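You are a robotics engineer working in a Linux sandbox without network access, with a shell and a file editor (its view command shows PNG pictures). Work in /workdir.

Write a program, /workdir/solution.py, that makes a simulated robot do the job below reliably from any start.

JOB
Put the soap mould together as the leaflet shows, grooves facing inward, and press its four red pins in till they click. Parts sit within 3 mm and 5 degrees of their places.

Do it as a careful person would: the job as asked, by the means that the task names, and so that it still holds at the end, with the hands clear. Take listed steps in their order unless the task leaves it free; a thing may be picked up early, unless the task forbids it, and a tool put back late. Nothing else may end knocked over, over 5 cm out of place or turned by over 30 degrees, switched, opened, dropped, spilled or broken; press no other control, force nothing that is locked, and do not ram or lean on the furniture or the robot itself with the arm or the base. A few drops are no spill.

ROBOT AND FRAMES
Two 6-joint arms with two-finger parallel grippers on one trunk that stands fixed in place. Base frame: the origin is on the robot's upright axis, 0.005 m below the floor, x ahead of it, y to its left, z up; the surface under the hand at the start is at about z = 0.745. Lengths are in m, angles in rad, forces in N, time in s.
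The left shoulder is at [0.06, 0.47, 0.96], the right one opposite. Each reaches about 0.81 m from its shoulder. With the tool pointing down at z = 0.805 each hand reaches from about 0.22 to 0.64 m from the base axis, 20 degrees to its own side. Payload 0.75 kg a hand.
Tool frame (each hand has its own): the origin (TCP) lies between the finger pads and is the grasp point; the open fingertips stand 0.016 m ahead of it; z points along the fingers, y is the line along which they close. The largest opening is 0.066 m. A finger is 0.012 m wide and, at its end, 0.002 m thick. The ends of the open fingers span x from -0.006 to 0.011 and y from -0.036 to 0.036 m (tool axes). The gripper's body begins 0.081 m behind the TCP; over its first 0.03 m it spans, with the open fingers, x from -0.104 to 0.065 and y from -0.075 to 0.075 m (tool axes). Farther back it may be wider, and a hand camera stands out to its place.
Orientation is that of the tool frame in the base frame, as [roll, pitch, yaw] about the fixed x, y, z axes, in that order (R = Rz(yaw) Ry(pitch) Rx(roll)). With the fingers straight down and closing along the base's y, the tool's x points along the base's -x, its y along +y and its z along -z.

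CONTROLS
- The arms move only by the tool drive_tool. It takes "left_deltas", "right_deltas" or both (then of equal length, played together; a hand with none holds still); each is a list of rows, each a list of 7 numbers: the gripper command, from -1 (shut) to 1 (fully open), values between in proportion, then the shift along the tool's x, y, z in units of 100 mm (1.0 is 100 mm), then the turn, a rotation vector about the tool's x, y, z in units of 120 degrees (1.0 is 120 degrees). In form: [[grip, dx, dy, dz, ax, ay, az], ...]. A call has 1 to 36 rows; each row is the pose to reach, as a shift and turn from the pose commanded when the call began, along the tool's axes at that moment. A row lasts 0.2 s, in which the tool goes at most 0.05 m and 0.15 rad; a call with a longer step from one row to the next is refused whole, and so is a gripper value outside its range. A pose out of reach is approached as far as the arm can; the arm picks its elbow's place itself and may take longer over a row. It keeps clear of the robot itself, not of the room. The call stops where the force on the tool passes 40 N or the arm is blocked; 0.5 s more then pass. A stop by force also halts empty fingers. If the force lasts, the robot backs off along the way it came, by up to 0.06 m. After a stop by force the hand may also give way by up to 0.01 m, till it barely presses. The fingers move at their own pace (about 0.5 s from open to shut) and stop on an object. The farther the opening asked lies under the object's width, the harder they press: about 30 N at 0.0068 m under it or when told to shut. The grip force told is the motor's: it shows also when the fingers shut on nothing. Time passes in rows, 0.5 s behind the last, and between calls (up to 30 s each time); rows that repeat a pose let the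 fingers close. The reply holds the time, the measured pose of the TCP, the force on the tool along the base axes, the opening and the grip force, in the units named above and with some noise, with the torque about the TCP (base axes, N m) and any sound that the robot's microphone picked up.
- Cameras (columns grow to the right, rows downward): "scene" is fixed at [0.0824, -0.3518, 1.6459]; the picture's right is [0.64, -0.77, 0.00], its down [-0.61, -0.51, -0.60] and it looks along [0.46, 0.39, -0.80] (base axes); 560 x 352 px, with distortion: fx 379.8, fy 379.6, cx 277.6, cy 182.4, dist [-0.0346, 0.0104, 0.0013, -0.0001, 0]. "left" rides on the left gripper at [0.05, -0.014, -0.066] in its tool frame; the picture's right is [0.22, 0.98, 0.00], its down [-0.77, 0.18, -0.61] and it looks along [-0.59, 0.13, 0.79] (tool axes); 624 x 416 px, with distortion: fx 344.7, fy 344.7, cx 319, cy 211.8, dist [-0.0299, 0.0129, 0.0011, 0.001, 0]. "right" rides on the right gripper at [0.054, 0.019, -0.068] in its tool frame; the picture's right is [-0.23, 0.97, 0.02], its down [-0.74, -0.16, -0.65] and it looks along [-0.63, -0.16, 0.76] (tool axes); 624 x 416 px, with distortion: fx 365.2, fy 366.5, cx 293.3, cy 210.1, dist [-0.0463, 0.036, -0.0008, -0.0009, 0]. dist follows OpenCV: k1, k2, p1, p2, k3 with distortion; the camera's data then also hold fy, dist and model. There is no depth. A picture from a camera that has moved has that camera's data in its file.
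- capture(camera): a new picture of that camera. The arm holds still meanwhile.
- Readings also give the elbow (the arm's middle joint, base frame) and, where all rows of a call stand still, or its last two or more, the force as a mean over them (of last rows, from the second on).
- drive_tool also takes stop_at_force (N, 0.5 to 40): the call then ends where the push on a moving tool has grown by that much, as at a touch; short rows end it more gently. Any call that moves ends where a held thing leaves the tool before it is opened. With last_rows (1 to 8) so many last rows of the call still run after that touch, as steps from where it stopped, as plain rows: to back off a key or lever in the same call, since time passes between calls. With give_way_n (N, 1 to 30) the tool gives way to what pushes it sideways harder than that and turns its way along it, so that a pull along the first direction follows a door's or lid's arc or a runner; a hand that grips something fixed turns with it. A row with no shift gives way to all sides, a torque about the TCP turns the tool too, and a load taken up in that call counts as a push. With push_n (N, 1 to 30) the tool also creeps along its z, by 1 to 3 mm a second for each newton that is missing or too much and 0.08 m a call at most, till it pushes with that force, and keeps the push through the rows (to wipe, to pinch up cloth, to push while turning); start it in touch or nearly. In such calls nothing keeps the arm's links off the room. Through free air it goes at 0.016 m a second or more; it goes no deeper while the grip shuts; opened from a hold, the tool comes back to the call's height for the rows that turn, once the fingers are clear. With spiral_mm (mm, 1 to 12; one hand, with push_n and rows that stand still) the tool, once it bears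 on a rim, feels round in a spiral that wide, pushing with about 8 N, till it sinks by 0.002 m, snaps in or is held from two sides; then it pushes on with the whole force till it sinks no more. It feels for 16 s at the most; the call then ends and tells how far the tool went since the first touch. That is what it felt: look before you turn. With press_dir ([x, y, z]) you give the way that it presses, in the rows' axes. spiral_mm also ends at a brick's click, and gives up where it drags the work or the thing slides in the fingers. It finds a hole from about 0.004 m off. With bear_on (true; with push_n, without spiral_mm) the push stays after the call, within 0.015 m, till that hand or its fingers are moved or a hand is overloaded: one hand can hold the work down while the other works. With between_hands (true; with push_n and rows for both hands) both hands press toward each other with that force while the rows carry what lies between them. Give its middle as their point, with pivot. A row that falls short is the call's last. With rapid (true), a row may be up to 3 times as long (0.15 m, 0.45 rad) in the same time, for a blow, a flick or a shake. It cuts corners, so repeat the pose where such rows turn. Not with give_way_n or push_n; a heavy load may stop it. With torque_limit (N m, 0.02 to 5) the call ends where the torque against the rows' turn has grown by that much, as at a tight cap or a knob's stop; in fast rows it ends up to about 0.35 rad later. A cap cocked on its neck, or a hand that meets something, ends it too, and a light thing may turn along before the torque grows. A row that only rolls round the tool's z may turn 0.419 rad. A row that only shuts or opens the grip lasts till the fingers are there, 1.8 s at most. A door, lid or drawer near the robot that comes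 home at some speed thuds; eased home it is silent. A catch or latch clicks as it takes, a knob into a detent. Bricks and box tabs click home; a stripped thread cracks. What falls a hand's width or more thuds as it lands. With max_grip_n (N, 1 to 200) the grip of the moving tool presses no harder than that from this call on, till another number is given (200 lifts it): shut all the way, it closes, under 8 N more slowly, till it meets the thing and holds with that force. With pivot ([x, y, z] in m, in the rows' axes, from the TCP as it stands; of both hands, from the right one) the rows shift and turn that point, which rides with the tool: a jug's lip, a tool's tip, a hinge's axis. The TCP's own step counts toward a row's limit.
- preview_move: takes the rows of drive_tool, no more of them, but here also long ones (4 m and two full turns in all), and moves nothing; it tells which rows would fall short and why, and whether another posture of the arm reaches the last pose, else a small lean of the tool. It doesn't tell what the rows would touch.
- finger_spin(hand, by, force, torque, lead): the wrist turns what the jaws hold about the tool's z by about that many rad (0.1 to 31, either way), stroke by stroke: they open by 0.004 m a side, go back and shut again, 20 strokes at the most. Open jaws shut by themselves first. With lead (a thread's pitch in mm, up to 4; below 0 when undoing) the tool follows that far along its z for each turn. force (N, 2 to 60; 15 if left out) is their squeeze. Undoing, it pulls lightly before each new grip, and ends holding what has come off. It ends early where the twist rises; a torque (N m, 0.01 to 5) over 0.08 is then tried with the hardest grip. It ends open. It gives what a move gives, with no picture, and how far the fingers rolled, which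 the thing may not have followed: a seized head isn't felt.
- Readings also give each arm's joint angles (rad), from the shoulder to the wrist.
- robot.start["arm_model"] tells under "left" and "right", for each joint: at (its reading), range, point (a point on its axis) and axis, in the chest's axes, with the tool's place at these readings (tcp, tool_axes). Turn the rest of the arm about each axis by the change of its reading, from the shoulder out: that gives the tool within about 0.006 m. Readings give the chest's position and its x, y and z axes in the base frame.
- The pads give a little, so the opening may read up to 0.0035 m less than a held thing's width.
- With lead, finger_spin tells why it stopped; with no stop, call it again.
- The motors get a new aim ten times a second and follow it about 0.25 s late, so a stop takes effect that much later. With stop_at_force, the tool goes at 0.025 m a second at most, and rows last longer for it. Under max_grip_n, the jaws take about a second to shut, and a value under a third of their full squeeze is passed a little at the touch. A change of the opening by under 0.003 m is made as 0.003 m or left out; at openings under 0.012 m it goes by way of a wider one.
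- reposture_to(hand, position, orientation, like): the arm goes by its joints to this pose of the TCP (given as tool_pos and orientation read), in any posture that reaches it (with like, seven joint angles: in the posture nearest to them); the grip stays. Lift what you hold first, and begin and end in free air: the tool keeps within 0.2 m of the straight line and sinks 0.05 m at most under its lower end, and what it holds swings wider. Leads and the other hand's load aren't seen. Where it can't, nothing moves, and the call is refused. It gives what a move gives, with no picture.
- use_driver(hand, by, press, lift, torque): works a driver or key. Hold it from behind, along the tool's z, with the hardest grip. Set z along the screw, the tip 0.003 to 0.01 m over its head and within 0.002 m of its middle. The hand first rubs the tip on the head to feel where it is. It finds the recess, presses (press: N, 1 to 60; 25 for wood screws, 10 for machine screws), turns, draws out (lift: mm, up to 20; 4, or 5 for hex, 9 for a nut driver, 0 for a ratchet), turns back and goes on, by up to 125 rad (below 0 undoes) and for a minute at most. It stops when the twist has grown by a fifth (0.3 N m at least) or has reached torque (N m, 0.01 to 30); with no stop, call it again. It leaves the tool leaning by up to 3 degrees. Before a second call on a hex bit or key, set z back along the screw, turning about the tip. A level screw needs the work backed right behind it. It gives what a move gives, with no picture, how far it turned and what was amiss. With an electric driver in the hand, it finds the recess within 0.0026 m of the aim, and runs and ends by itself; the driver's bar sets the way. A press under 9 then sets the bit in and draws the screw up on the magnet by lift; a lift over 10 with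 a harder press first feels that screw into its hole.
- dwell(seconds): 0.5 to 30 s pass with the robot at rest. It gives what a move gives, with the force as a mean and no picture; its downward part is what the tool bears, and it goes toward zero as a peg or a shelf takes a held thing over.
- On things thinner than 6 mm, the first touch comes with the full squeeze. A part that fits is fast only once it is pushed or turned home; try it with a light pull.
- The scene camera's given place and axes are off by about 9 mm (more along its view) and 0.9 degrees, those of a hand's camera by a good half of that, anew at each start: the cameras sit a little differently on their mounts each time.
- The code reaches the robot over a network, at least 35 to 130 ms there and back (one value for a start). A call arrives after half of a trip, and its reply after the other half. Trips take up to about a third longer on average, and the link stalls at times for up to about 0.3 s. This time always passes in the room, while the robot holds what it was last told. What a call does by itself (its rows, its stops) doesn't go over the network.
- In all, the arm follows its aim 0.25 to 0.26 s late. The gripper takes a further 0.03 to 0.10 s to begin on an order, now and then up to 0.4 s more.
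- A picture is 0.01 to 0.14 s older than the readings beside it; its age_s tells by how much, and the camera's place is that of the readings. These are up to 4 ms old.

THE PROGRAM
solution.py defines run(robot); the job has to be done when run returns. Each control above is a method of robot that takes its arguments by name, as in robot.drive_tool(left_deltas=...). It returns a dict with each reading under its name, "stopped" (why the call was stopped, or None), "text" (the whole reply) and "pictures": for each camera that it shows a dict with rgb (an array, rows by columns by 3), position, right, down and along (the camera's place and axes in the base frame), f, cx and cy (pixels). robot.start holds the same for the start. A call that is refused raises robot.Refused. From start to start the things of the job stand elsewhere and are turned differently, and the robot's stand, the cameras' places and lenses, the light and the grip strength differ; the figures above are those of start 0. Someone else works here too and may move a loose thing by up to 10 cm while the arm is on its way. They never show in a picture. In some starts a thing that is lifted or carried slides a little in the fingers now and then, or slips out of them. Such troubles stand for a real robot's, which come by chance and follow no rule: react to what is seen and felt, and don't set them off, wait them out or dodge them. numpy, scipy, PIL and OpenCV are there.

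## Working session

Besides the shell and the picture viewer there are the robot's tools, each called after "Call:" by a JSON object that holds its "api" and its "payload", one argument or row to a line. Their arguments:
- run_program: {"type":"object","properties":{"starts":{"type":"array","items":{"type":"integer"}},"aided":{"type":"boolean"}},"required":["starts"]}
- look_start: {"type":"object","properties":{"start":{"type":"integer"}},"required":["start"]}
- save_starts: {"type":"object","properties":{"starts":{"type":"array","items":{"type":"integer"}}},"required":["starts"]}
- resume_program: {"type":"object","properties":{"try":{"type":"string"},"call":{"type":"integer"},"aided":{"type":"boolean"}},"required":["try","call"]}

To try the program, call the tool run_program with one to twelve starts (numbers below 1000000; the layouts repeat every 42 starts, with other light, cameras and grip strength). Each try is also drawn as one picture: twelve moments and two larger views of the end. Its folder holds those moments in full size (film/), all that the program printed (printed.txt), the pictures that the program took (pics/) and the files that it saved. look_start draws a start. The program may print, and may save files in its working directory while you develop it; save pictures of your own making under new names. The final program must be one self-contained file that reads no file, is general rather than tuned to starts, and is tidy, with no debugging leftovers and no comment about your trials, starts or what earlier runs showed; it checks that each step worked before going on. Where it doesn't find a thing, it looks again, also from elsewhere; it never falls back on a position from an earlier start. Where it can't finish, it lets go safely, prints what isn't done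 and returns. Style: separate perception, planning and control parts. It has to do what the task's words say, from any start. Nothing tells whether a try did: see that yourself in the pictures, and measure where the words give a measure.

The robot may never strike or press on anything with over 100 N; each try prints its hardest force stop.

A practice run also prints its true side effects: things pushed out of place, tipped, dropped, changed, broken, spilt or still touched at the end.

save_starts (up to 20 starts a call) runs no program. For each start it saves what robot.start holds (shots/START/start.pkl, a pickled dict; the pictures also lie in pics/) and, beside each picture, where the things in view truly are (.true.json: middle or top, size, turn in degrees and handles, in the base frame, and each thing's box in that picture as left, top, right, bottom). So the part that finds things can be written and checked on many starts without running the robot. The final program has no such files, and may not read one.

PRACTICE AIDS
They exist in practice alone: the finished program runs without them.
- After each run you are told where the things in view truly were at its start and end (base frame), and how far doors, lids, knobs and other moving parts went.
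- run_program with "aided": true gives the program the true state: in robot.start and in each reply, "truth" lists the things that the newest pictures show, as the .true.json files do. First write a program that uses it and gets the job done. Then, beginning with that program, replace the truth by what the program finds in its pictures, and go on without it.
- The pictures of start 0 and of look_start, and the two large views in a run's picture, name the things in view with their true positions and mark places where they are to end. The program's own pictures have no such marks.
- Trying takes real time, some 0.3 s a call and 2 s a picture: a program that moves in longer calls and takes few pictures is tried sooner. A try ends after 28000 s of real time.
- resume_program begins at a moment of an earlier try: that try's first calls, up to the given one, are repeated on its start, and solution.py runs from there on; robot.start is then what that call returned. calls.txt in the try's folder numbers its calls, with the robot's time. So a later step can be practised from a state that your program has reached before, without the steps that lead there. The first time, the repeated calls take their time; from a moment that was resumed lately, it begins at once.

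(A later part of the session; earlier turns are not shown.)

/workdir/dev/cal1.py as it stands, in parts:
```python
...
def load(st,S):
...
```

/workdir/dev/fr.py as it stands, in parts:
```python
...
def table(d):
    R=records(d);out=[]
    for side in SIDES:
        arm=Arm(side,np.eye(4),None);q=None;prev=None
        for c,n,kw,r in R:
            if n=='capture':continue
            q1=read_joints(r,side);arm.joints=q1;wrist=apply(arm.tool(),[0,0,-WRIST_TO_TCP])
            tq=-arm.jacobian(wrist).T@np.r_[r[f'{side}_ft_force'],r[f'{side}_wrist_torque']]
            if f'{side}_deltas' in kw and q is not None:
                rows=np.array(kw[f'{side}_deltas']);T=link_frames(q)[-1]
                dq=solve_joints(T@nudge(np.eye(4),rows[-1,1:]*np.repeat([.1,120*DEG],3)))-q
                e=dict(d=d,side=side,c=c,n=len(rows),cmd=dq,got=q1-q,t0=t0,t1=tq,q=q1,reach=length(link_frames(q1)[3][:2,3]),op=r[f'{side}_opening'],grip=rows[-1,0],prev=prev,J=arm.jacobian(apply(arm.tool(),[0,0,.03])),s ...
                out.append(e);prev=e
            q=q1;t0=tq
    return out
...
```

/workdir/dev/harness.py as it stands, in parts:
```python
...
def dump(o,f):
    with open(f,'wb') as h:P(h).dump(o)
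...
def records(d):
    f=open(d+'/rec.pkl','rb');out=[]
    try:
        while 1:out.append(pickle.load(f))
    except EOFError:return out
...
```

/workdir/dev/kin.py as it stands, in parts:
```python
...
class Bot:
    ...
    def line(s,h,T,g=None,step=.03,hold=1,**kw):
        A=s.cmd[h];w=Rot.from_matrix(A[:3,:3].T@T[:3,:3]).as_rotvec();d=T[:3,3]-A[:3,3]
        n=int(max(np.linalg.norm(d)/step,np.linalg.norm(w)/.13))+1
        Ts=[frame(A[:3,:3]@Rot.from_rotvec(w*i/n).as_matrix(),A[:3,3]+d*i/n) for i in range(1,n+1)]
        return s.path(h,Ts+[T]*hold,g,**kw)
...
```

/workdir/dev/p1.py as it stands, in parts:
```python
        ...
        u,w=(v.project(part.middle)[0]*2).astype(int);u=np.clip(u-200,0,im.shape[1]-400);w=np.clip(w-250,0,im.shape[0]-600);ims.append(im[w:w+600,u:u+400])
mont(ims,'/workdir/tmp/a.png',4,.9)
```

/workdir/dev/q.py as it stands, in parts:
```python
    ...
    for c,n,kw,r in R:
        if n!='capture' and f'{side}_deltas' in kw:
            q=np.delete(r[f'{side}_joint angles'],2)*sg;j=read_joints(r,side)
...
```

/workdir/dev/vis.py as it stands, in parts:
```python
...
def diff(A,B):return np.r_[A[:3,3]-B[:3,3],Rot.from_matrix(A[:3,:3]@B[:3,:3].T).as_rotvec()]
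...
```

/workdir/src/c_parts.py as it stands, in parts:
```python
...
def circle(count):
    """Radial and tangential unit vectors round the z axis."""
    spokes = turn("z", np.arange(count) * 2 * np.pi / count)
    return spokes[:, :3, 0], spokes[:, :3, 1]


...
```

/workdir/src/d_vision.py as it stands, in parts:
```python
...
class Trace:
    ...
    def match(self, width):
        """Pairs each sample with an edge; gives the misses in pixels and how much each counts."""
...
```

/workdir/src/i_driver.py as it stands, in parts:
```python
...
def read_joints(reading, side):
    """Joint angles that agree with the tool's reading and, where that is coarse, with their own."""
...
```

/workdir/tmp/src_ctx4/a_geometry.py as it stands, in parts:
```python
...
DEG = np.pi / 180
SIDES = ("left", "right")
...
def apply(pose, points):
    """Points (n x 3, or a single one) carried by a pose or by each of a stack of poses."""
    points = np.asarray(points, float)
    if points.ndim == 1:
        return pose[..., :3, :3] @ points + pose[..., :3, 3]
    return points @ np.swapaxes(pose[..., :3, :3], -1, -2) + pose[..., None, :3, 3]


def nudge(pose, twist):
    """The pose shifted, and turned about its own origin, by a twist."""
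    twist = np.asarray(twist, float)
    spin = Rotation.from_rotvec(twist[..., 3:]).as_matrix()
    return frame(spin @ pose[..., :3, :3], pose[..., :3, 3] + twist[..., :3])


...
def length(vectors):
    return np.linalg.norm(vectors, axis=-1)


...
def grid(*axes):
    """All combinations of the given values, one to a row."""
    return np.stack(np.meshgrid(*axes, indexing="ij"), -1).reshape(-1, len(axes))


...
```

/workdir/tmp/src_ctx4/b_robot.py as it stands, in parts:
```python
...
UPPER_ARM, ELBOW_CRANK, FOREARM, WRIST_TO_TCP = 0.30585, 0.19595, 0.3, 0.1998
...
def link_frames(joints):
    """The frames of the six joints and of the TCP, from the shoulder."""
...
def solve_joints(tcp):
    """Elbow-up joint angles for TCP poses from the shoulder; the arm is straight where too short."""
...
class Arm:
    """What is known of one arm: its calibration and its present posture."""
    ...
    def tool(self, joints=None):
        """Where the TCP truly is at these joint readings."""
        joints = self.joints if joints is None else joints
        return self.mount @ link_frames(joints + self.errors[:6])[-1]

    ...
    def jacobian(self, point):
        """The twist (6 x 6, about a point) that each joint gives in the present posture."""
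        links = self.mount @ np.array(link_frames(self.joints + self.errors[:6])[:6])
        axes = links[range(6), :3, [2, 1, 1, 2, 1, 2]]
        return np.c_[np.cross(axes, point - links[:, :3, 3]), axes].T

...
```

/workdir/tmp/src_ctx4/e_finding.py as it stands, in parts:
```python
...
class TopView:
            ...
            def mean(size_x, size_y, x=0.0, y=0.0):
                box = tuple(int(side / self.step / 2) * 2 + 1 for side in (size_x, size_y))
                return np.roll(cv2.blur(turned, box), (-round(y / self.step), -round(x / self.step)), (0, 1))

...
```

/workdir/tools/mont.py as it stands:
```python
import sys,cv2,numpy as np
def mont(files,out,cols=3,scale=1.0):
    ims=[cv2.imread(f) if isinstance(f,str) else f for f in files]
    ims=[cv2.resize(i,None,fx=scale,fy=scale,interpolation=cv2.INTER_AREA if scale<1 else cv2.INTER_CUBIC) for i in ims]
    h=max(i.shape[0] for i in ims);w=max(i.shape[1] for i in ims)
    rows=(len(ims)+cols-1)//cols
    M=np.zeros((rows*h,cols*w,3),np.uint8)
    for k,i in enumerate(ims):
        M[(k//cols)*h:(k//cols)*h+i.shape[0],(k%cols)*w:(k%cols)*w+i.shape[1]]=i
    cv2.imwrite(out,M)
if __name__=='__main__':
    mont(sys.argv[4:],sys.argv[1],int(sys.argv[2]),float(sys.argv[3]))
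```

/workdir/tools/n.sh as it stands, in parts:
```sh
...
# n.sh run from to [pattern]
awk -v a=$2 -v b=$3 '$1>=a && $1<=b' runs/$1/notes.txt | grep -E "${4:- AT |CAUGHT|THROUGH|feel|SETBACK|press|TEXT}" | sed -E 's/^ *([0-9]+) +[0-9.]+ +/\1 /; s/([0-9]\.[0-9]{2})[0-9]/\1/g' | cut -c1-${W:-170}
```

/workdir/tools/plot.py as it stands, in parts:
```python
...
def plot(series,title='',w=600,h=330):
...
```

```bash
cd /workdir && export OPENBLAS_NUM_THREADS=1 && cat > dev/ex.py <<'EOF'
from load import *
import re
out=[]
for d in sorted(glob.glob('/workdir/runs/%s_start*'%sys.argv[1])):
    bad=set();t0=None
    for l in open(d+'/notes.txt'):
        m=re.match(r' *(\d+) +[\d.]+ +(\w+)(.*)',l)
        if not m:continue
        c=int(m[1])
        if m[2] in('THROUGH','CAUGHT') and t0 is None:t0=c
        if m[2]=='PLACED':bad|=set(range(t0,c));t0=None
    if t0:bad|=set(range(t0,9999))
    q={};arms={s:Arm(s,np.eye(4),None) for s in SIDES};seq={s:[] for s in SIDES}
    for c,n,kw,r in records(d):
        if n=='capture':continue
        for side in SIDES:
            q1=read_joints(r,side)
            if f'{side}_deltas' in kw:
                rows=np.array(kw[f'{side}_deltas']);T=link_frames(q[side])[-1]
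                dq=solve_joints(T@nudge(np.eye(4),rows[:,1:]*np.repeat([.1,120*DEG],3)))-q[side]
                arm=arms[side];arm.joints=q1;wrist=apply(arm.tool(),[0,0,-WRIST_TO_TCP])
                tq=-arm.jacobian(wrist).T@np.r_[r[f'{side}_ft_force'],r[f'{side}_wrist_torque']]
                seq[side].append(dict(c=c,dq=dq*1e3,got=(q1-q[side])*1e3,tq=tq,q=q1,pure=not rows[:,4:].any(),free=c not in bad,reach=length(link_frames(q1)[3][:2,3]),J=arm.jacobian(apply(arm.tool(),[0,0,.035])),open=r[f'{side}_opening'],shut=rows[0,0]==-1))
            q[side]=q1
    out+=[(d[-11:],s,seq[s]) for s in SIDES]
pickle.dump(out,open('/workdir/tmp/seq.pkl','wb'))
EOF
python dev/ex.py 020; cat > dev/ex2.py <<'EOF'
import pickle,numpy as np,matplotlib;matplotlib.use('Agg');import matplotlib.pyplot as plt
S=pickle.load(open('/workdir/tmp/seq.pkl','rb'))
fig,ax=plt.subplots(4,4,figsize=(16,11))
for col,j in enumerate((0,1,2,4)):
  for name,side,seq in S:
    P={1:[],-1:[]};sg=0
    for e in seq:
        if not e['free']:sg=0;continue
        g=e['got'][j]
        if e['pure'] and sg and np.abs(e['dq']).max()<60:
            l+=e['dq'][-1,j]-g;P[sg].append((l/(e['reach']/.47 if j==1 else 1),e['tq'][j],g))
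        elif not e['pure']:sg=0
        if abs(g)>4 and abs(g)<60:sg=int(np.sign(g));l=0
    for k,s in enumerate((1,-1)):
        if P[s]:
            a=np.array(P[s]);ax[2*k,col].plot(a[:,0],a[:,1],'.',ms=4);ax[2*k+1,col].plot(a[:,0],np.clip(a[:,2],-10,10),'.',ms=4)
  for k in range(4):ax[k,col].grid();ax[k,col].set_xlim(np.array([(-32,8),(-8,32)][k//2])*(1 if j==1 else .6))
plt.tight_layout();plt.savefig('/workdir/tmp/a.png',dpi=85)
EOF
python dev/ex2.py
```

```text
Traceback (most recent call last):
  File "/workdir/dev/ex2.py", line 1, in <module>
    import pickle,numpy as np,matplotlib;matplotlib.use('Agg');import matplotlib.pyplot as plt
    ^^^^^^^^^^^^^^^^^^^^^^^^^^^^^^^^^^^^
ModuleNotFoundError: No module named 'matplotlib'
```

```bash
cd /workdir && export OPENBLAS_NUM_THREADS=1 && cat > dev/plot.py <<'EOF'
import cv2,numpy as np
COL=[tuple(int(v) for v in cv2.cvtColor(np.uint8([[[h*37%180,255,200]]]),cv2.COLOR_HSV2BGR)[0,0]) for h in range(60)]
def scatter(sets,xl,yl,xs,ys,title='',W=380,H=250):
    im=np.full((H,W,3),255,np.uint8);X=lambda x:int((x-xl[0])/(xl[1]-xl[0])*W);Y=lambda y:int(H-(y-yl[0])/(yl[1]-yl[0])*H)
    for x in np.arange(np.ceil(xl[0]/xs),xl[1]/xs)*xs:cv2.line(im,(X(x),0),(X(x),H),(225,)*3);cv2.putText(im,f'{x:g}',(X(x),H-3),0,.35,(0,0,0))
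    for y in np.arange(np.ceil(yl[0]/ys),yl[1]/ys)*ys:cv2.line(im,(0,Y(y)),(W,Y(y)),(225,)*3);cv2.putText(im,f'{y:g}',(2,Y(y)),0,.35,(0,0,0))
    for k,a in enumerate(sets):
        for x,y in a:cv2.circle(im,(X(x),Y(y)),2,COL[k],-1)
    cv2.putText(im,title,(60,14),0,.45,(0,0,0));cv2.rectangle(im,(0,0),(W-1,H-1),(0,0,0));return im
EOF
cat > dev/ex2.py <<'EOF'
import pickle;from plot import *
S=pickle.load(open('/workdir/tmp/seq.pkl','rb'));cols=[]
for col,j in enumerate((0,1,2,4)):
  A={1:[],-1:[]}
  for name,side,seq in S:
    P={1:[],-1:[]};sg=0
    for e in seq:
        if not e['free']:sg=0;continue
        g=e['got'][j]
        if e['pure'] and sg and np.abs(e['dq']).max()<60:
            l+=e['dq'][-1,j]-g
            if np.abs(e['dq']).max()>.1:P[sg].append((l/(e['reach']/.47 if j==1 else 1),e['tq'][j],np.clip(g,-9.5,9.5)))
            else:sg=0
        elif not e['pure']:sg=0
        if abs(g)>4:sg=int(np.sign(g));l=0
    for s in(1,-1):A[s].append(np.reshape(P[s],(-1,3)))
  ims=[]
  for k,s in enumerate((1,-1)):
    xl=np.array([(-32,12),(-12,32)][k])*(1 if j==1 else .6);t=[1,4,2,0,.2][j]
    ims+=[scatter([a[:,:2] for a in A[s]],xl,(-t,t),5,t/4,f'j{j+1} after {s}: tq'),scatter([a[:,::2] for a in A[s]],xl,(-10,10),5,5,'got')]
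  cols.append(np.vstack(ims))
cv2.imwrite('/workdir/tmp/a.png',np.hstack(cols))
EOF
python dev/ex2.py
```

```text
(no output)
```

View /workdir/tmp/a.png

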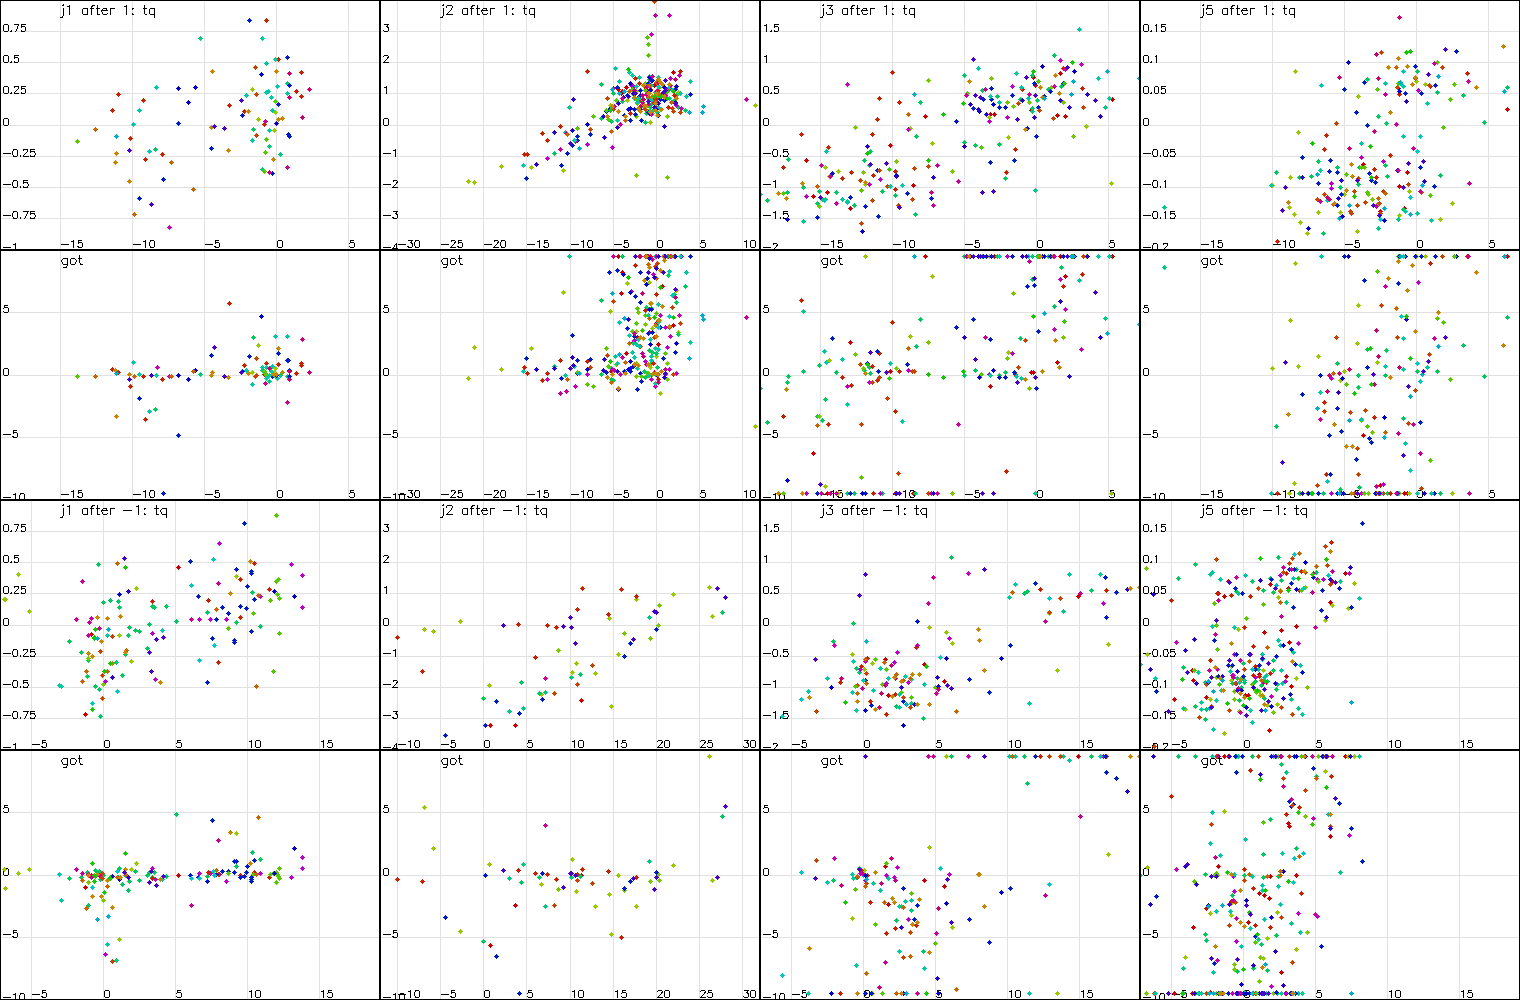

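```bash
cd /workdir && export OPENBLAS_NUM_THREADS=1 && cat > dev/ex3.py <<'EOF'
import pickle;from plot import *
np.set_printoptions(precision=2,suppress=True,linewidth=150)
S=pickle.load(open('/workdir/tmp/seq.pkl','rb'));cols=[]
last=lambda e,j:np.diff(np.r_[0,e['dq'][:,j]])[-1]
for j in (1,2,4):
  A={0:[],1:[]}
  for name,side,seq in S:
    for p,e in zip(seq,seq[1:]):
        s=np.sign(p['got'][j])
        if e['free'] and p['free'] and e['pure'] and s*p['got'][j]>2.5 and s*last(p,j)>0 and s*e['dq'][-1,j]>3 and np.abs(e['dq']).max()<40:
            A[int(p['pure'])].append((s*last(e,j),s*last(p,j),s*(e['got'][j]-e['dq'][-1,j]),s,*(e['got']-e['dq'][-1])))
  ims=[]
  for k in(0,1):
    a=np.array(A[k]);X=np.c_[np.minimum(a[:,:2],15),np.ones(len(a)),a[:,3]];w=np.linalg.lstsq(X,a[:,2],rcond=None)[0]
    print('j',j+1,'prev pure',k,len(a),'mean',a[:,2].mean().round(2),'sd',a[:,2].std().round(2),w,(a[:,2]-X@w).std().round(2))
    ims+=[scatter([a[:,[0,2]]],(0,25),(-8,8),5,2,f'j{j+1} prevpure {k} vs this'),scatter([np.minimum(a[:,[1,2]],24)],(0,25),(-8,8),5,2,'vs prev')]
  cols.append(np.hstack(ims))
cv2.imwrite('/workdir/tmp/a.png',np.vstack(cols))
EOF
python dev/ex3.py
```

```text
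j 2 prev pure 0 22 mean -0.03 sd 2.48 [-0.07  0.16 -1.12 -0.97] 2.21
j 2 prev pure 1 64 mean 0.23 sd 2.58 [-0.08  0.3  -4.31  3.09] 2.18
j 3 prev pure 0 15 mean -2.52 sd 3.35 [-0.33  0.27 -1.72 -0.77] 3.02
j 3 prev pure 1 85 mean 0.43 sd 3.06 [ 0.16 -0.   -0.64 -0.38] 3.0
j 5 prev pure 0 30 mean -1.63 sd 3.9 [ 0.18  0.05 -3.46 -0.18] 3.82
j 5 prev pure 1 143 mean 0.04 sd 2.26 [ 0.02  0.05 -0.34  0.36] 2.24
```

```bash
cd /workdir && export OPENBLAS_NUM_THREADS=1 && cat > dev/ex4.py <<'EOF'
import pickle,numpy as np
np.set_printoptions(precision=1,suppress=True,linewidth=170)
S=pickle.load(open('/workdir/tmp/seq.pkl','rb'));n=0
for name,side,seq in S:
    run=[]
    for e in seq+[dict(pure=0)]:
        if e['pure'] and e['free'] and np.abs(e['dq']).max()>.1:run.append(e)
        else:
            if len(run)>=5 and n<9:
                n+=1;print(name,side,run[0]['q'])
                for r in run:print('  ',r['c'],len(r['dq']),r['dq'][-1][[0,1,2,4]],r['got'][[0,1,2,4]],r['tq'][[1,2,4]]*[1,1,10])
            run=[]
EOF
python dev/ex4.py
```

```text
/020_start0 left [-0.8  0.9  1.  -0.2  1.1  0.9]
   285 2 [ -2.8  14.5 -49.8  34.6] [  0.2   6.2 -31.1  28.2] [ 0.6 -1.3  0.3]
   286 1 [-1.3  3.7  4.7 -8.5] [-0.2  5.8 -0.9 -4.8] [ 0.8 -0.9 -0.6]
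   287 2 [ -2.3  -2.4  21.5 -19.2] [ -1.2   1.7   3.2 -15.6] [ 1.2  0.9 -0.7]
   288 2 [ -1.5  -1.8  19.6 -17.8] [ -2.7   0.2  21.9 -21.2] [ 0.5  0.6 -1. ]
   289 2 [ 7.9  6.5  2.4 -7.7] [-0.1  3.   1.  -4.2] [ 0.9  0.2 -0.9]
/020_start0 left [-0.8  0.9  1.  -0.2  1.   0.9]
   320 1 [-2.2 -2.7 -2.8  5.1] [ 0.1 -0.2  0.2 11. ] [ 0.5 -0.7  0.5]
   321 1 [  1.1   4.2   8.3 -12.1] [ -0.2   2.6  -0.4 -11.3] [ 1.   0.3 -1.3]
   324 1 [-2.9 -1.8 -7.9  9.1] [ 0.   0.  -0.1  3. ] [ 0.2 -0.   0.4]
   325 1 [-0.6  0.  -1.1  1. ] [ 0.2 -0.6  0.6  3.9] [ 0.3 -0.7 -0.3]
   326 1 [-0.5  3.  -3.5  0.4] [0. 0. 0. 0.] [ 0.4 -0.6 -0. ]
   327 1 [-0.5  2.6 -6.3  3.6] [-0.8  4.6 -6.7  4.1] [ 0.8 -1.2  0.6]
   330 2 [  0.7   7.9   3.7 -11.4] [-0.6  7.1 -0.5 -8.8] [ 1.  -0.6 -1.4]
/020_start0 left [-0.7  0.8  1.1  0.2  1.  -0.8]
   380 2 [ -1.6  16.  -10.3  -5.2] [ 0.4  0.4  2.6 -7.8] [-1.  -1.3 -0.1]
   381 1 [-1.9 10.4 -8.8 -1.1] [-0.9 -0.6 -6.3  0.7] [ 0.4 -1.2  0.5]
   382 2 [ -1.3 -10.7  -0.6  11.2] [-2.3  0.4 -2.3 10.5] [-0.5 -1.1  0.7]
   383 2 [  7.7  -5.1  23.8 -19.9] [  0.1  -0.2  10.7 -19.3] [-1.2  0.5 -0.8]
   384 2 [  2.8   2.   16.2 -18.3] [ -0.1  -0.2  10.9 -13.5] [-0.7  0.4 -1.2]
   385 2 [  2.8   4.5  18.2 -22.6] [  1.1   0.8  16.5 -22.7] [ 0.4  0.8 -1.1]
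   388 1 [ 1.2  9.6 -9.8 -0. ] [ 2.8 -0.1  0.3 -1.8] [ 0.1 -0.3 -1.7]
/020_start0 right [0.4 1.1 0.7 0.6 1.1 1.9]
   142 1 [-4.1 -1.6 -0.1  3.7] [-5.2  5.1  1.8  5.1] [ 0.6 -0.2 -1.7]
   143 3 [  8.1  23.3 -76.2  39.7] [  0.2  15.  -60.2  32.6] [ 0.9 -0.6  0.3]
   144 1 [  2.4 -16.1  20.9  -5.3] [ 0.4  2.1 -2.6  1.5] [-1.4 -0.1 -1.4]
   145 1 [ 1.2 -9.4  9.5 -0.7] [ 0.9 -0.3  2.4  0.7] [-1.8 -0.2 -0.1]
   146 2 [ -6.9   3.1  18.2 -14. ] [  0.5   2.2  17.3 -14.1] [-1.8 -0.2 -1.6]
   147 1 [-1.2  4.3  0.6 -3.4] [ 0.5  0.4  7.9 -5.1] [-1.3 -0.3 -1.3]
   148 1 [ -1.   25.7 -52.6  23.1] [ -0.5   7.3 -37.7  20.7] [ 0.8 -0.7  0.4]
   151 2 [  1.7  -6.9  46.2 -33.6] [  0.2   6.6  40.5 -36.1] [-1.5 -0.1 -1.3]
   152 2 [ -2.7  10.3 -51.3  35.5] [ -0.5  -4.2 -37.5  32.9] [ 0.6 -0.7  0.6]
   153 2 [  0.3  -5.2  40.2 -29.2] [  0.2   2.1  15.1 -21.7] [-0.2  0.1 -1.7]
   154 1 [ -0.1 -10.8  11.6  -0.6] [-0.6  1.6 14.8 -3. ] [-1.3  0.1 -1.3]
   155 2 [ -0.5  11.8 -45.7  28.5] [ -1.1  -4.5 -23.7  23.6] [ 0.1 -0.8  0.3]
/020_start0 right [0.4 1.1 0.7 0.6 1.  1.9]
   179 2 [ -1.1   7.6  13.9 -17.2] [ 0.5 -0.8  8.6 -8.7] [-2.2 -0.2 -1.4]
   180 2 [ -2.5   5.7  19.8 -19.7] [ -0.3   1.2  16.2 -19.4] [-1.5 -0.  -1.4]
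   181 1 [ 2.7  6.6 -5.6 -2.3] [ 0.2 -0.1  3.1 -5.9] [-0.9 -0.1 -0.9]
   182 2 [-3.2 13.1 -4.5 -5.4] [-0.1 -0.4  1.2 -3.1] [ 0.3 -0.8 -1.2]
   183 2 [-0.7 19.8 -9.2 -8.3] [ 0.1 20.2 -8.9 -6.6] [ 1.2 -0.7 -1.4]
020_start10 left [-0.6  0.4  1.7  0.1  1.   2.4]
   249 1 [ -0.9  -1.4 -11.6  13. ] [ 0.2 -0.2  0.4  7.9] [ 0.1 -0.6  0.8]
   250 1 [-1.5  1.9 -1.7 -0.1] [-0.2  0.6  0.2  2. ] [ 0.4 -1.1  0. ]
   251 1 [-1.1  1.6 -4.   2.4] [-2.5  1.7 -0.6  0.3] [ 0.7 -1.1  0.9]
   252 1 [ 2.3 10.1 -5.2 -5.1] [-0.5  7.1 -3.8 -1. ] [ 0.5 -1.2 -0.9]
   253 2 [ 8.1  8.3  0.2 -8.9] [ 4.8 12.  -3.6 -9. ] [ 0.8 -1.2 -0.7]
   254 2 [-11.2 -10.3  24.7 -13.9] [ -2.8   0.7   9.8 -13.6] [-0.9  0.4 -1.2]
020_start10 left [-1.   0.9  0.9  0.5  1.2  1.8]
   332 1 [-5.2 -0.3  1.8  1.2] [-5.6  0.1  2.9 -0.2] [ 0.5  0.4 -0.9]
   333 1 [ 0.5  6.8 -2.5 -3.9] [-1.2  3.2  4.5 -4.9] [ 0.5  0.4 -1. ]
   334 2 [10.5  6.6 -3.9 -7.4] [ 1.3  8.   0.3 -4.8] [ 1.1 -0.3 -1.5]
   335 1 [ 1.3  4.5  1.6 -6. ] [ 1.8  5.3 -0.  -7.6] [ 0.7 -0.3 -0.9]
   338 1 [-7.9  0.2 -2.5  5.8] [ 0.2  0.9 -0.1  2.1] [ 0.8 -0.3  0.9]
   339 1 [-2.8 -0.7  3.1 -0.7] [-0.4  0.3  0.2  1.6] [ 0.5 -0.9  0.6]
020_start10 left [-1.   0.9  0.9  0.5  1.2  1.8]
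   341 2 [ 3.7 -6.9 -8.4 11.4] [ 0.2 -0.1  0.5 11.9] [-0.9 -1.1  0.5]
   342 1 [-0.5  9.  -6.2 -2.2] [0. 0. 0. 0.] [-0.3 -1.2 -0.6]
   345 1 [-2.2  3.4 -6.7  3.9] [-0.2  1.  -9.1  0.3] [ 0.3 -1.3  0.5]
   346 1 [ -1.  -11.3  18.7  -5.8] [-0.  -0.7  7.3 -3.4] [-0.8  0.5 -1.4]
   347 1 [  0.5   3.6 -11.5   6.5] [-0.8  0.1  0.1  2.3] [ 0.1 -0.4  0.5]
   350 3 [  3.    2.3  30.5 -29.7] [ -0.1  -1.3  24.  -28.1] [ 0.1  0.8 -0.8]
020_start10 left [-0.4  0.5  1.7 -0.7  1.5  2.4]
   489 1 [ 7.1 -5.2  0.2  7.5] [-0.1 -0.4  0.5  2.2] [ 0.1 -0.8  1.4]
   490 2 [ 2.7 13.3 -0.4 -8.9] [ 0.7  6.5 -0.2 -4.6] [ 0.8 -0.7 -0.8]
   491 2 [ -7.2  -5.8  25.7 -19.3] [ -0.5   0.1  14.  -20.7] [ 0.2  0.5 -1.2]
   492 1 [ -0.9  13.7 -11.   -2.6] [0.5 5.8 0.6 0. ] [ 1.  -0.7 -0.9]
   495 1 [-0.8  4.3 -5.1  0.2] [-0.2  5.4 -2.  -1.6] [ 0.4 -1.2 -0.9]
   498 1 [-0.5 -0.1 -1.3  0.8] [ 0.3  0.1  0.2 -0. ] [ 0.8 -1.  -0.9]
   499 1 [ 3.5  0.4 -1.1  2.3] [-0.2  0.1 -0.1 -0.1] [ 1.1 -0.6  1.1]
   502 2 [ -3.6  12.2  -1.3 -10.3] [ 0.4 13.  -3.4 -5.3] [ 0.5 -1.3 -1.4]
```

```bash
cd /workdir && export OPENBLAS_NUM_THREADS=1 && cat > dev/ex5.py <<'EOF'
import pickle,numpy as np
np.set_printoptions(precision=1,suppress=True,linewidth=200)
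S=pickle.load(open('/workdir/tmp/seq.pkl','rb'))
last=lambda e,j:np.diff(np.r_[0,e['dq'][:,j]])[-1]
for name,side,seq in S:
  o=[]
  for j in (2,4):
    A=[]
    for p,e in zip(seq,seq[1:]):
        s=np.sign(p['got'][j])
        if e['free'] and p['free'] and e['pure'] and p['pure'] and s*p['got'][j]>2.5 and s*last(p,j)>0 and s*e['dq'][-1,j]>3 and np.abs(e['dq']).max()<40:A.append(s*(e['got'][j]-e['dq'][-1,j]))
    o.append(np.array(A)[:14])
  if len(o[1])>2:print(name,side,*o)
EOF
python dev/ex5.py; cp tmp/seq.pkl tmp/seq20.pkl; python dev/ex.py '01[5-9]';python dev/ex5.py; cp tmp/seq.pkl tmp/seq15.pkl; cp tmp/seq20.pkl tmp/seq.pkl
```

```text
/020_start0 left [ 2.3  7.7  2.9 -5.3 -1.7] [ 0.3 -3.6  3.3 -3.5  4.1  3.  -4.8  0.1]
/020_start0 right [ 3.3  0.6 -3.5] [ 1.6 -0.3 -2.3 -1.7 -0.9]
020_start10 left [ 0.3  3.7 -0.8  0.3 -1.7  2.7] [-0.   2.4  0.9  1.2 -0.2  2.1  2.1  0.7 -0.3 -3.3 -2.6  1.7  1.5]
020_start12 left [2.] [ 1.8 -0.2  2.9]
020_start12 right [-1.6  1.6 -3.2  1. ] [-1.  -0.8  1.1 -2.3  1.1  0.8  0.7]
020_start13 left [ 3.5 -2.6 -4.4] [ 1.1 -0.6  1.2 -6.7 -0.6 -1.9]
020_start13 right [ 0.3 -4.8] [ 0.5  0.1 -4.2]
020_start14 left [ 0.1 -0.6  0.1 -0.1  3.2  0.6  0.1  1.7  3.1  3.6  0.6] [-0.4  3.4  0.8  0.4 -2.8  3.6  0.4 -0.5  1.1  2.3  1.2 -0.  -1.7 -2. ]
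020_start14 right [-1.2 -1.7 -3.1] [-2.2 -0.8 -1.8  1.9]
/020_start2 left [-3.3  2.6 -1.2] [-3.5  3.4 -2.6  2.4  1.  -3.1  1.9 -1.   0.3]
/020_start2 right [ 1.3 -0.1  4.8  0.8] [ 1.2  0.9  0.6  0.9  0.2  0.2 -3.4 -1.5]
/020_start3 left [-8.4 -5.1 -4.3 -2.5  0.5  2.6  4. ] [-2.9 -2.9 -1.5  0.6  0.5 -2.1  4.1 -0.9  1.6 -6.3 -3.1  3.5 -0.1]
/020_start3 right [ 5.2 -0.4  2.8] [ 4.7  0.2 -1.7  1.2]
/020_start4 left [ 1.5  4.8  0.5 -1.3] [-1.3  2.1  1.4 -0.2 -0.3]
/020_start7 left [-1.7 -2.9  3.5  1.   4.6] [-3.3 -0.4  0.7 -1.3  2.8  2.2  1.3]
/020_start8 left [-0.5 -3.8  2.6  4.6 -1.3 -0.3] [ 0.7 -0.2  1.5  0.3  0.1  1.9  3.4 -1.9  0.1 -1.5  1.3 -1.6  1.5]
/020_start9 left [ 3.  -2.4 -2.6 -0.5  8.5] [ 1.1 -2.1 -2.4  1.5  7.5]
/020_start9 right [ 0.7 -4.1  3.9  4.4] [ 1.7  1.2  1.2  1.4 -0.4]
/015_start2 left [-2.5 -0.6 -0.7  5.8 -2.8  2.   0.5 -2.2 -0.5  2.  -0.3 -1.7  0.6 -1.6] [-2.5  0.  -0.7  1.5 -0.6  0.7  1.3 -0.4 -1.6  1.3  0.3 -0.3  0.1  0.3]
/019_start2 left [-0.9 -1.  -1.9  2.4  2.5] [-1.6  0.6  0.6 -2.5 -0.2 -1.  -0.5]
```

```bash
cd /workdir && export OPENBLAS_NUM_THREADS=1 && cat > dev/ex6.py <<'EOF'
import pickle,numpy as np,collections,sys
np.set_printoptions(precision=1,suppress=True,linewidth=200)
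S=pickle.load(open(sys.argv[1],'rb'));D=collections.defaultdict(list)
last=lambda e,j:np.diff(np.r_[0,e['dq'][:,j]])[-1]
for name,side,seq in S:
  for j in (0,1,2,4):
    for p,e in zip(seq,seq[1:]):
        s=np.sign(p['got'][j])
        if e['free'] and p['free'] and e['pure'] and p['pure'] and s*p['got'][j]>1.2 and s*last(p,j)>0 and s*e['dq'][-1,j]>1 and e['tq'][1]<1.8:
            L=np.linalg.norm((e['J']@e['dq'][-1])[:3]);D[(name[-10:-7] if '15' in sys.argv[1] else '',int(np.digitize(L,[1.2,2.5,4.5,8,16])),len(e['dq']))].append((j,s*(e['got'][j]-e['dq'][-1,j])))
for k in sorted(D):
    a=np.array(D[k]);print(k,len(a),np.array([a[a[:,0]==j,1].std() if (a[:,0]==j).sum()>3 else np.nan for j in(0,1,2,4)]))
EOF
python dev/ex6.py tmp/seq15.pkl;python dev/ex6.py tmp/seq20.pkl
```

```text
('015', 0, 1) 41 [nan 0.5 1.8 1.3]
('015', 2, 1) 169 [nan 1.3 1.9 1.4]
('015', 2, 4) 45 [nan 1.1 1.4 1.2]
('015', 3, 1) 21 [nan 1.2 1.3 1.2]
('016', 5, 1) 3 [nan nan nan nan]
('019', 0, 1) 4 [nan nan nan nan]
('019', 1, 1) 6 [nan nan nan 1.1]
('019', 2, 1) 5 [nan nan nan nan]
('019', 3, 2) 5 [nan nan nan nan]
('019', 5, 3) 1 [nan nan nan nan]
('', 0, 1) 14 [nan 0.9 1.4 2.1]
('', 1, 1) 74 [0.8 1.9 2.4 1.6]
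('', 2, 1) 122 [nan 2.3 2.8 1.8]
('', 3, 1) 33 [nan 1.8 1.9 1.6]
('', 3, 2) 106 [nan 4.4 3.8 2.6]
('', 4, 2) 35 [nan 2.2 3.5 3.6]
('', 4, 3) 13 [nan nan 3.4 3.4]
('', 5, 4) 9 [nan nan nan 2.6]
```

```bash
cd /workdir && export OPENBLAS_NUM_THREADS=1 && cat > dev/ex7.py <<'EOF'
import pickle,numpy as np,collections,sys
np.set_printoptions(precision=1,suppress=True,linewidth=200)
S=pickle.load(open(sys.argv[1],'rb'));D=collections.defaultdict(list)
last=lambda e,j:np.diff(np.r_[0,e['dq'][:,j]])[-1]
for name,side,seq in S:
  for j in (0,1,2,4):
    n=0
    for p,e in zip(seq,seq[1:]):
        n=n+1 if e['pure'] else 0
        s=np.sign(p['got'][j])
        if e['free'] and p['free'] and e['pure'] and s*p['got'][j]>1.2 and s*last(p,j)>0 and s*e['dq'][-1,j]>1 and e['tq'][1]<1.8 and np.abs(e['dq']).max()<25:
            D[('n',int(np.digitize(n,[1.5,2.5,3.5,5.5,10,20])))].append((j,s*(e['got'][j]-e['dq'][-1,j])))
            if n>1:D[('gap',min(e['c']-p['c'],2))].append((j,s*(e['got'][j]-e['dq'][-1,j])))
            if n>1:D[('reach',int(np.digitize(e['reach'],[.4,.45,.5,.55])))].append((j,s*(e['got'][j]-e['dq'][-1,j])))
for k in sorted(D):
    a=np.array(D[k]);print(k,len(a),np.array([a[a[:,0]==j,1].std() if (a[:,0]==j).sum()>3 else np.nan for j in(0,1,2,4)]))
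if '15' in sys.argv[1]:
  for e in S[0][2][:22]:print(e['c'],e['pure'],len(e['dq']),e['dq'][-1],e['got'])
EOF
python dev/ex7.py tmp/seq15.pkl;python dev/ex7.py tmp/seq20.pkl
```

```text
('gap', 1) 296 [nan 1.2 1.8 1.3]
('n', 0) 45 [nan 1.  1.8 1.7]
('n', 1) 31 [nan 0.9 1.7 0.9]
('n', 2) 28 [nan 0.8 1.4 1.4]
('n', 3) 40 [nan 1.2 2.2 1.3]
('n', 4) 74 [nan 1.1 1.4 1.1]
('n', 5) 113 [nan 1.4 1.8 1.5]
('n', 6) 10 [nan nan 1.7 1.5]
('reach', 2) 296 [nan 1.2 1.8 1.3]
158 False 8 [   0.9 -122.6 -119.6    0.5  209.6   -0.5] [   1.4  -94.2 -112.1    2.9  213.2    1.9]
159 False 3 [-10.   44.4  35.5  -7.  -41.   -4.3] [ -1.8  18.3  23.2  -5.3 -39.6   1.8]
160 True 1 [-0.1  1.   1.9 -0.  -2.9  0. ] [-0.1  0.3  1.7  0.  -2.2  2. ]
161 True 1 [-0.1  1.   1.9 -0.  -2.9  0. ] [-0.8  0.7  2.8 -0.1 -2.7 -0.3]
162 True 1 [-0.1  1.   1.9 -0.  -2.9  0. ] [-0.3  0.8  3.3  0.5 -3.4 -0.2]
163 True 1 [-0.1  1.   1.9 -0.  -2.9  0. ] [ 0.1  3.6 -0.1 -0.3 -0.8  0.2]
164 True 1 [-0.1  1.   1.9 -0.  -2.9  0. ] [-0.   1.1  0.6  0.4 -3.4 -0.1]
165 True 1 [-0.1  1.   1.9 -0.  -2.9  0. ] [-0.8 -0.1  2.2 -0.3 -3.  -0.3]
166 True 1 [-0.1  1.   1.9 -0.  -2.9  0. ] [ 0.2  0.2  2.8  0.1 -3.3  0.1]
167 True 1 [-0.1  1.   1.9 -0.  -2.9  0. ] [ 0.   3.7  0.4  0.  -3.5  0.1]
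168 True 1 [-0.1  1.   1.8 -0.  -2.9  0. ] [-0.2  0.4  1.9 -0.8 -2.1  0.1]
169 True 1 [-0.1  1.1  1.8 -0.  -2.9  0. ] [-0.3  0.1  5.5  0.3 -5.5 -0.1]
170 True 1 [-0.1  1.1  1.8 -0.  -2.9  0. ] [-0.   0.6  0.2  0.  -0.4  0. ]
171 True 1 [-0.1  1.1  1.8 -0.  -2.9  0. ] [-0.4  1.2 -0.   0.5 -3.2 -0.3]
172 True 1 [-0.1  1.1  1.8 -0.  -2.9  0. ] [ 0.3  0.1  4.9  0.1 -4.5  0.2]
173 True 1 [-0.1  1.1  1.8 -0.  -2.9  0. ] [-0.2  2.6 -0.3 -0.8 -1.3  0.1]
174 True 1 [-0.1  1.1  1.8 -0.  -2.9  0. ] [ 0.1  0.9  1.   0.7 -2.3 -0. ]
175 True 1 [-0.1  1.1  1.8 -0.  -2.9  0. ] [-0.   0.5  2.8 -0.  -2.7  0. ]
176 True 1 [-0.1  1.1  1.7 -0.  -2.9  0. ] [-0.5  3.1 -0.1 -0.2 -4.2 -0.2]
177 True 1 [-0.1  1.1  1.7 -0.  -2.9  0. ] [ 0.3 -0.5  3.3  0.1 -2.5  0.2]
178 True 1 [-0.1  1.1  1.7 -0.  -2.9  0. ] [-0.1 -0.1  2.7 -0.  -3.1 -0. ]
179 True 1 [-0.1  1.1  1.7 -0.  -2.8  0. ] [ 0.4  1.8  0.6 -0.5 -3.1  0.3]
('gap', 1) 297 [0.8 2.9 2.9 2.1]
('gap', 2) 52 [nan 1.2 3.2 2.6]
('n', 0) 83 [1.4 2.4 3.4 3.1]
('n', 1) 107 [0.8 3.5 2.8 2.3]
('n', 2) 81 [nan 2.4 3.5 2. ]
('n', 3) 108 [nan 2.  3.1 2.3]
('n', 4) 48 [nan 1.4 2.4 2.1]
('n', 5) 5 [nan nan nan nan]
('reach', 0) 3 [nan nan nan nan]
('reach', 1) 17 [nan 2.7 2.3 2.6]
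('reach', 2) 71 [nan 2.1 2.5 1.5]
('reach', 3) 111 [nan 1.9 2.8 1.8]
('reach', 4) 147 [0.5 3.4 3.4 2.7]
```

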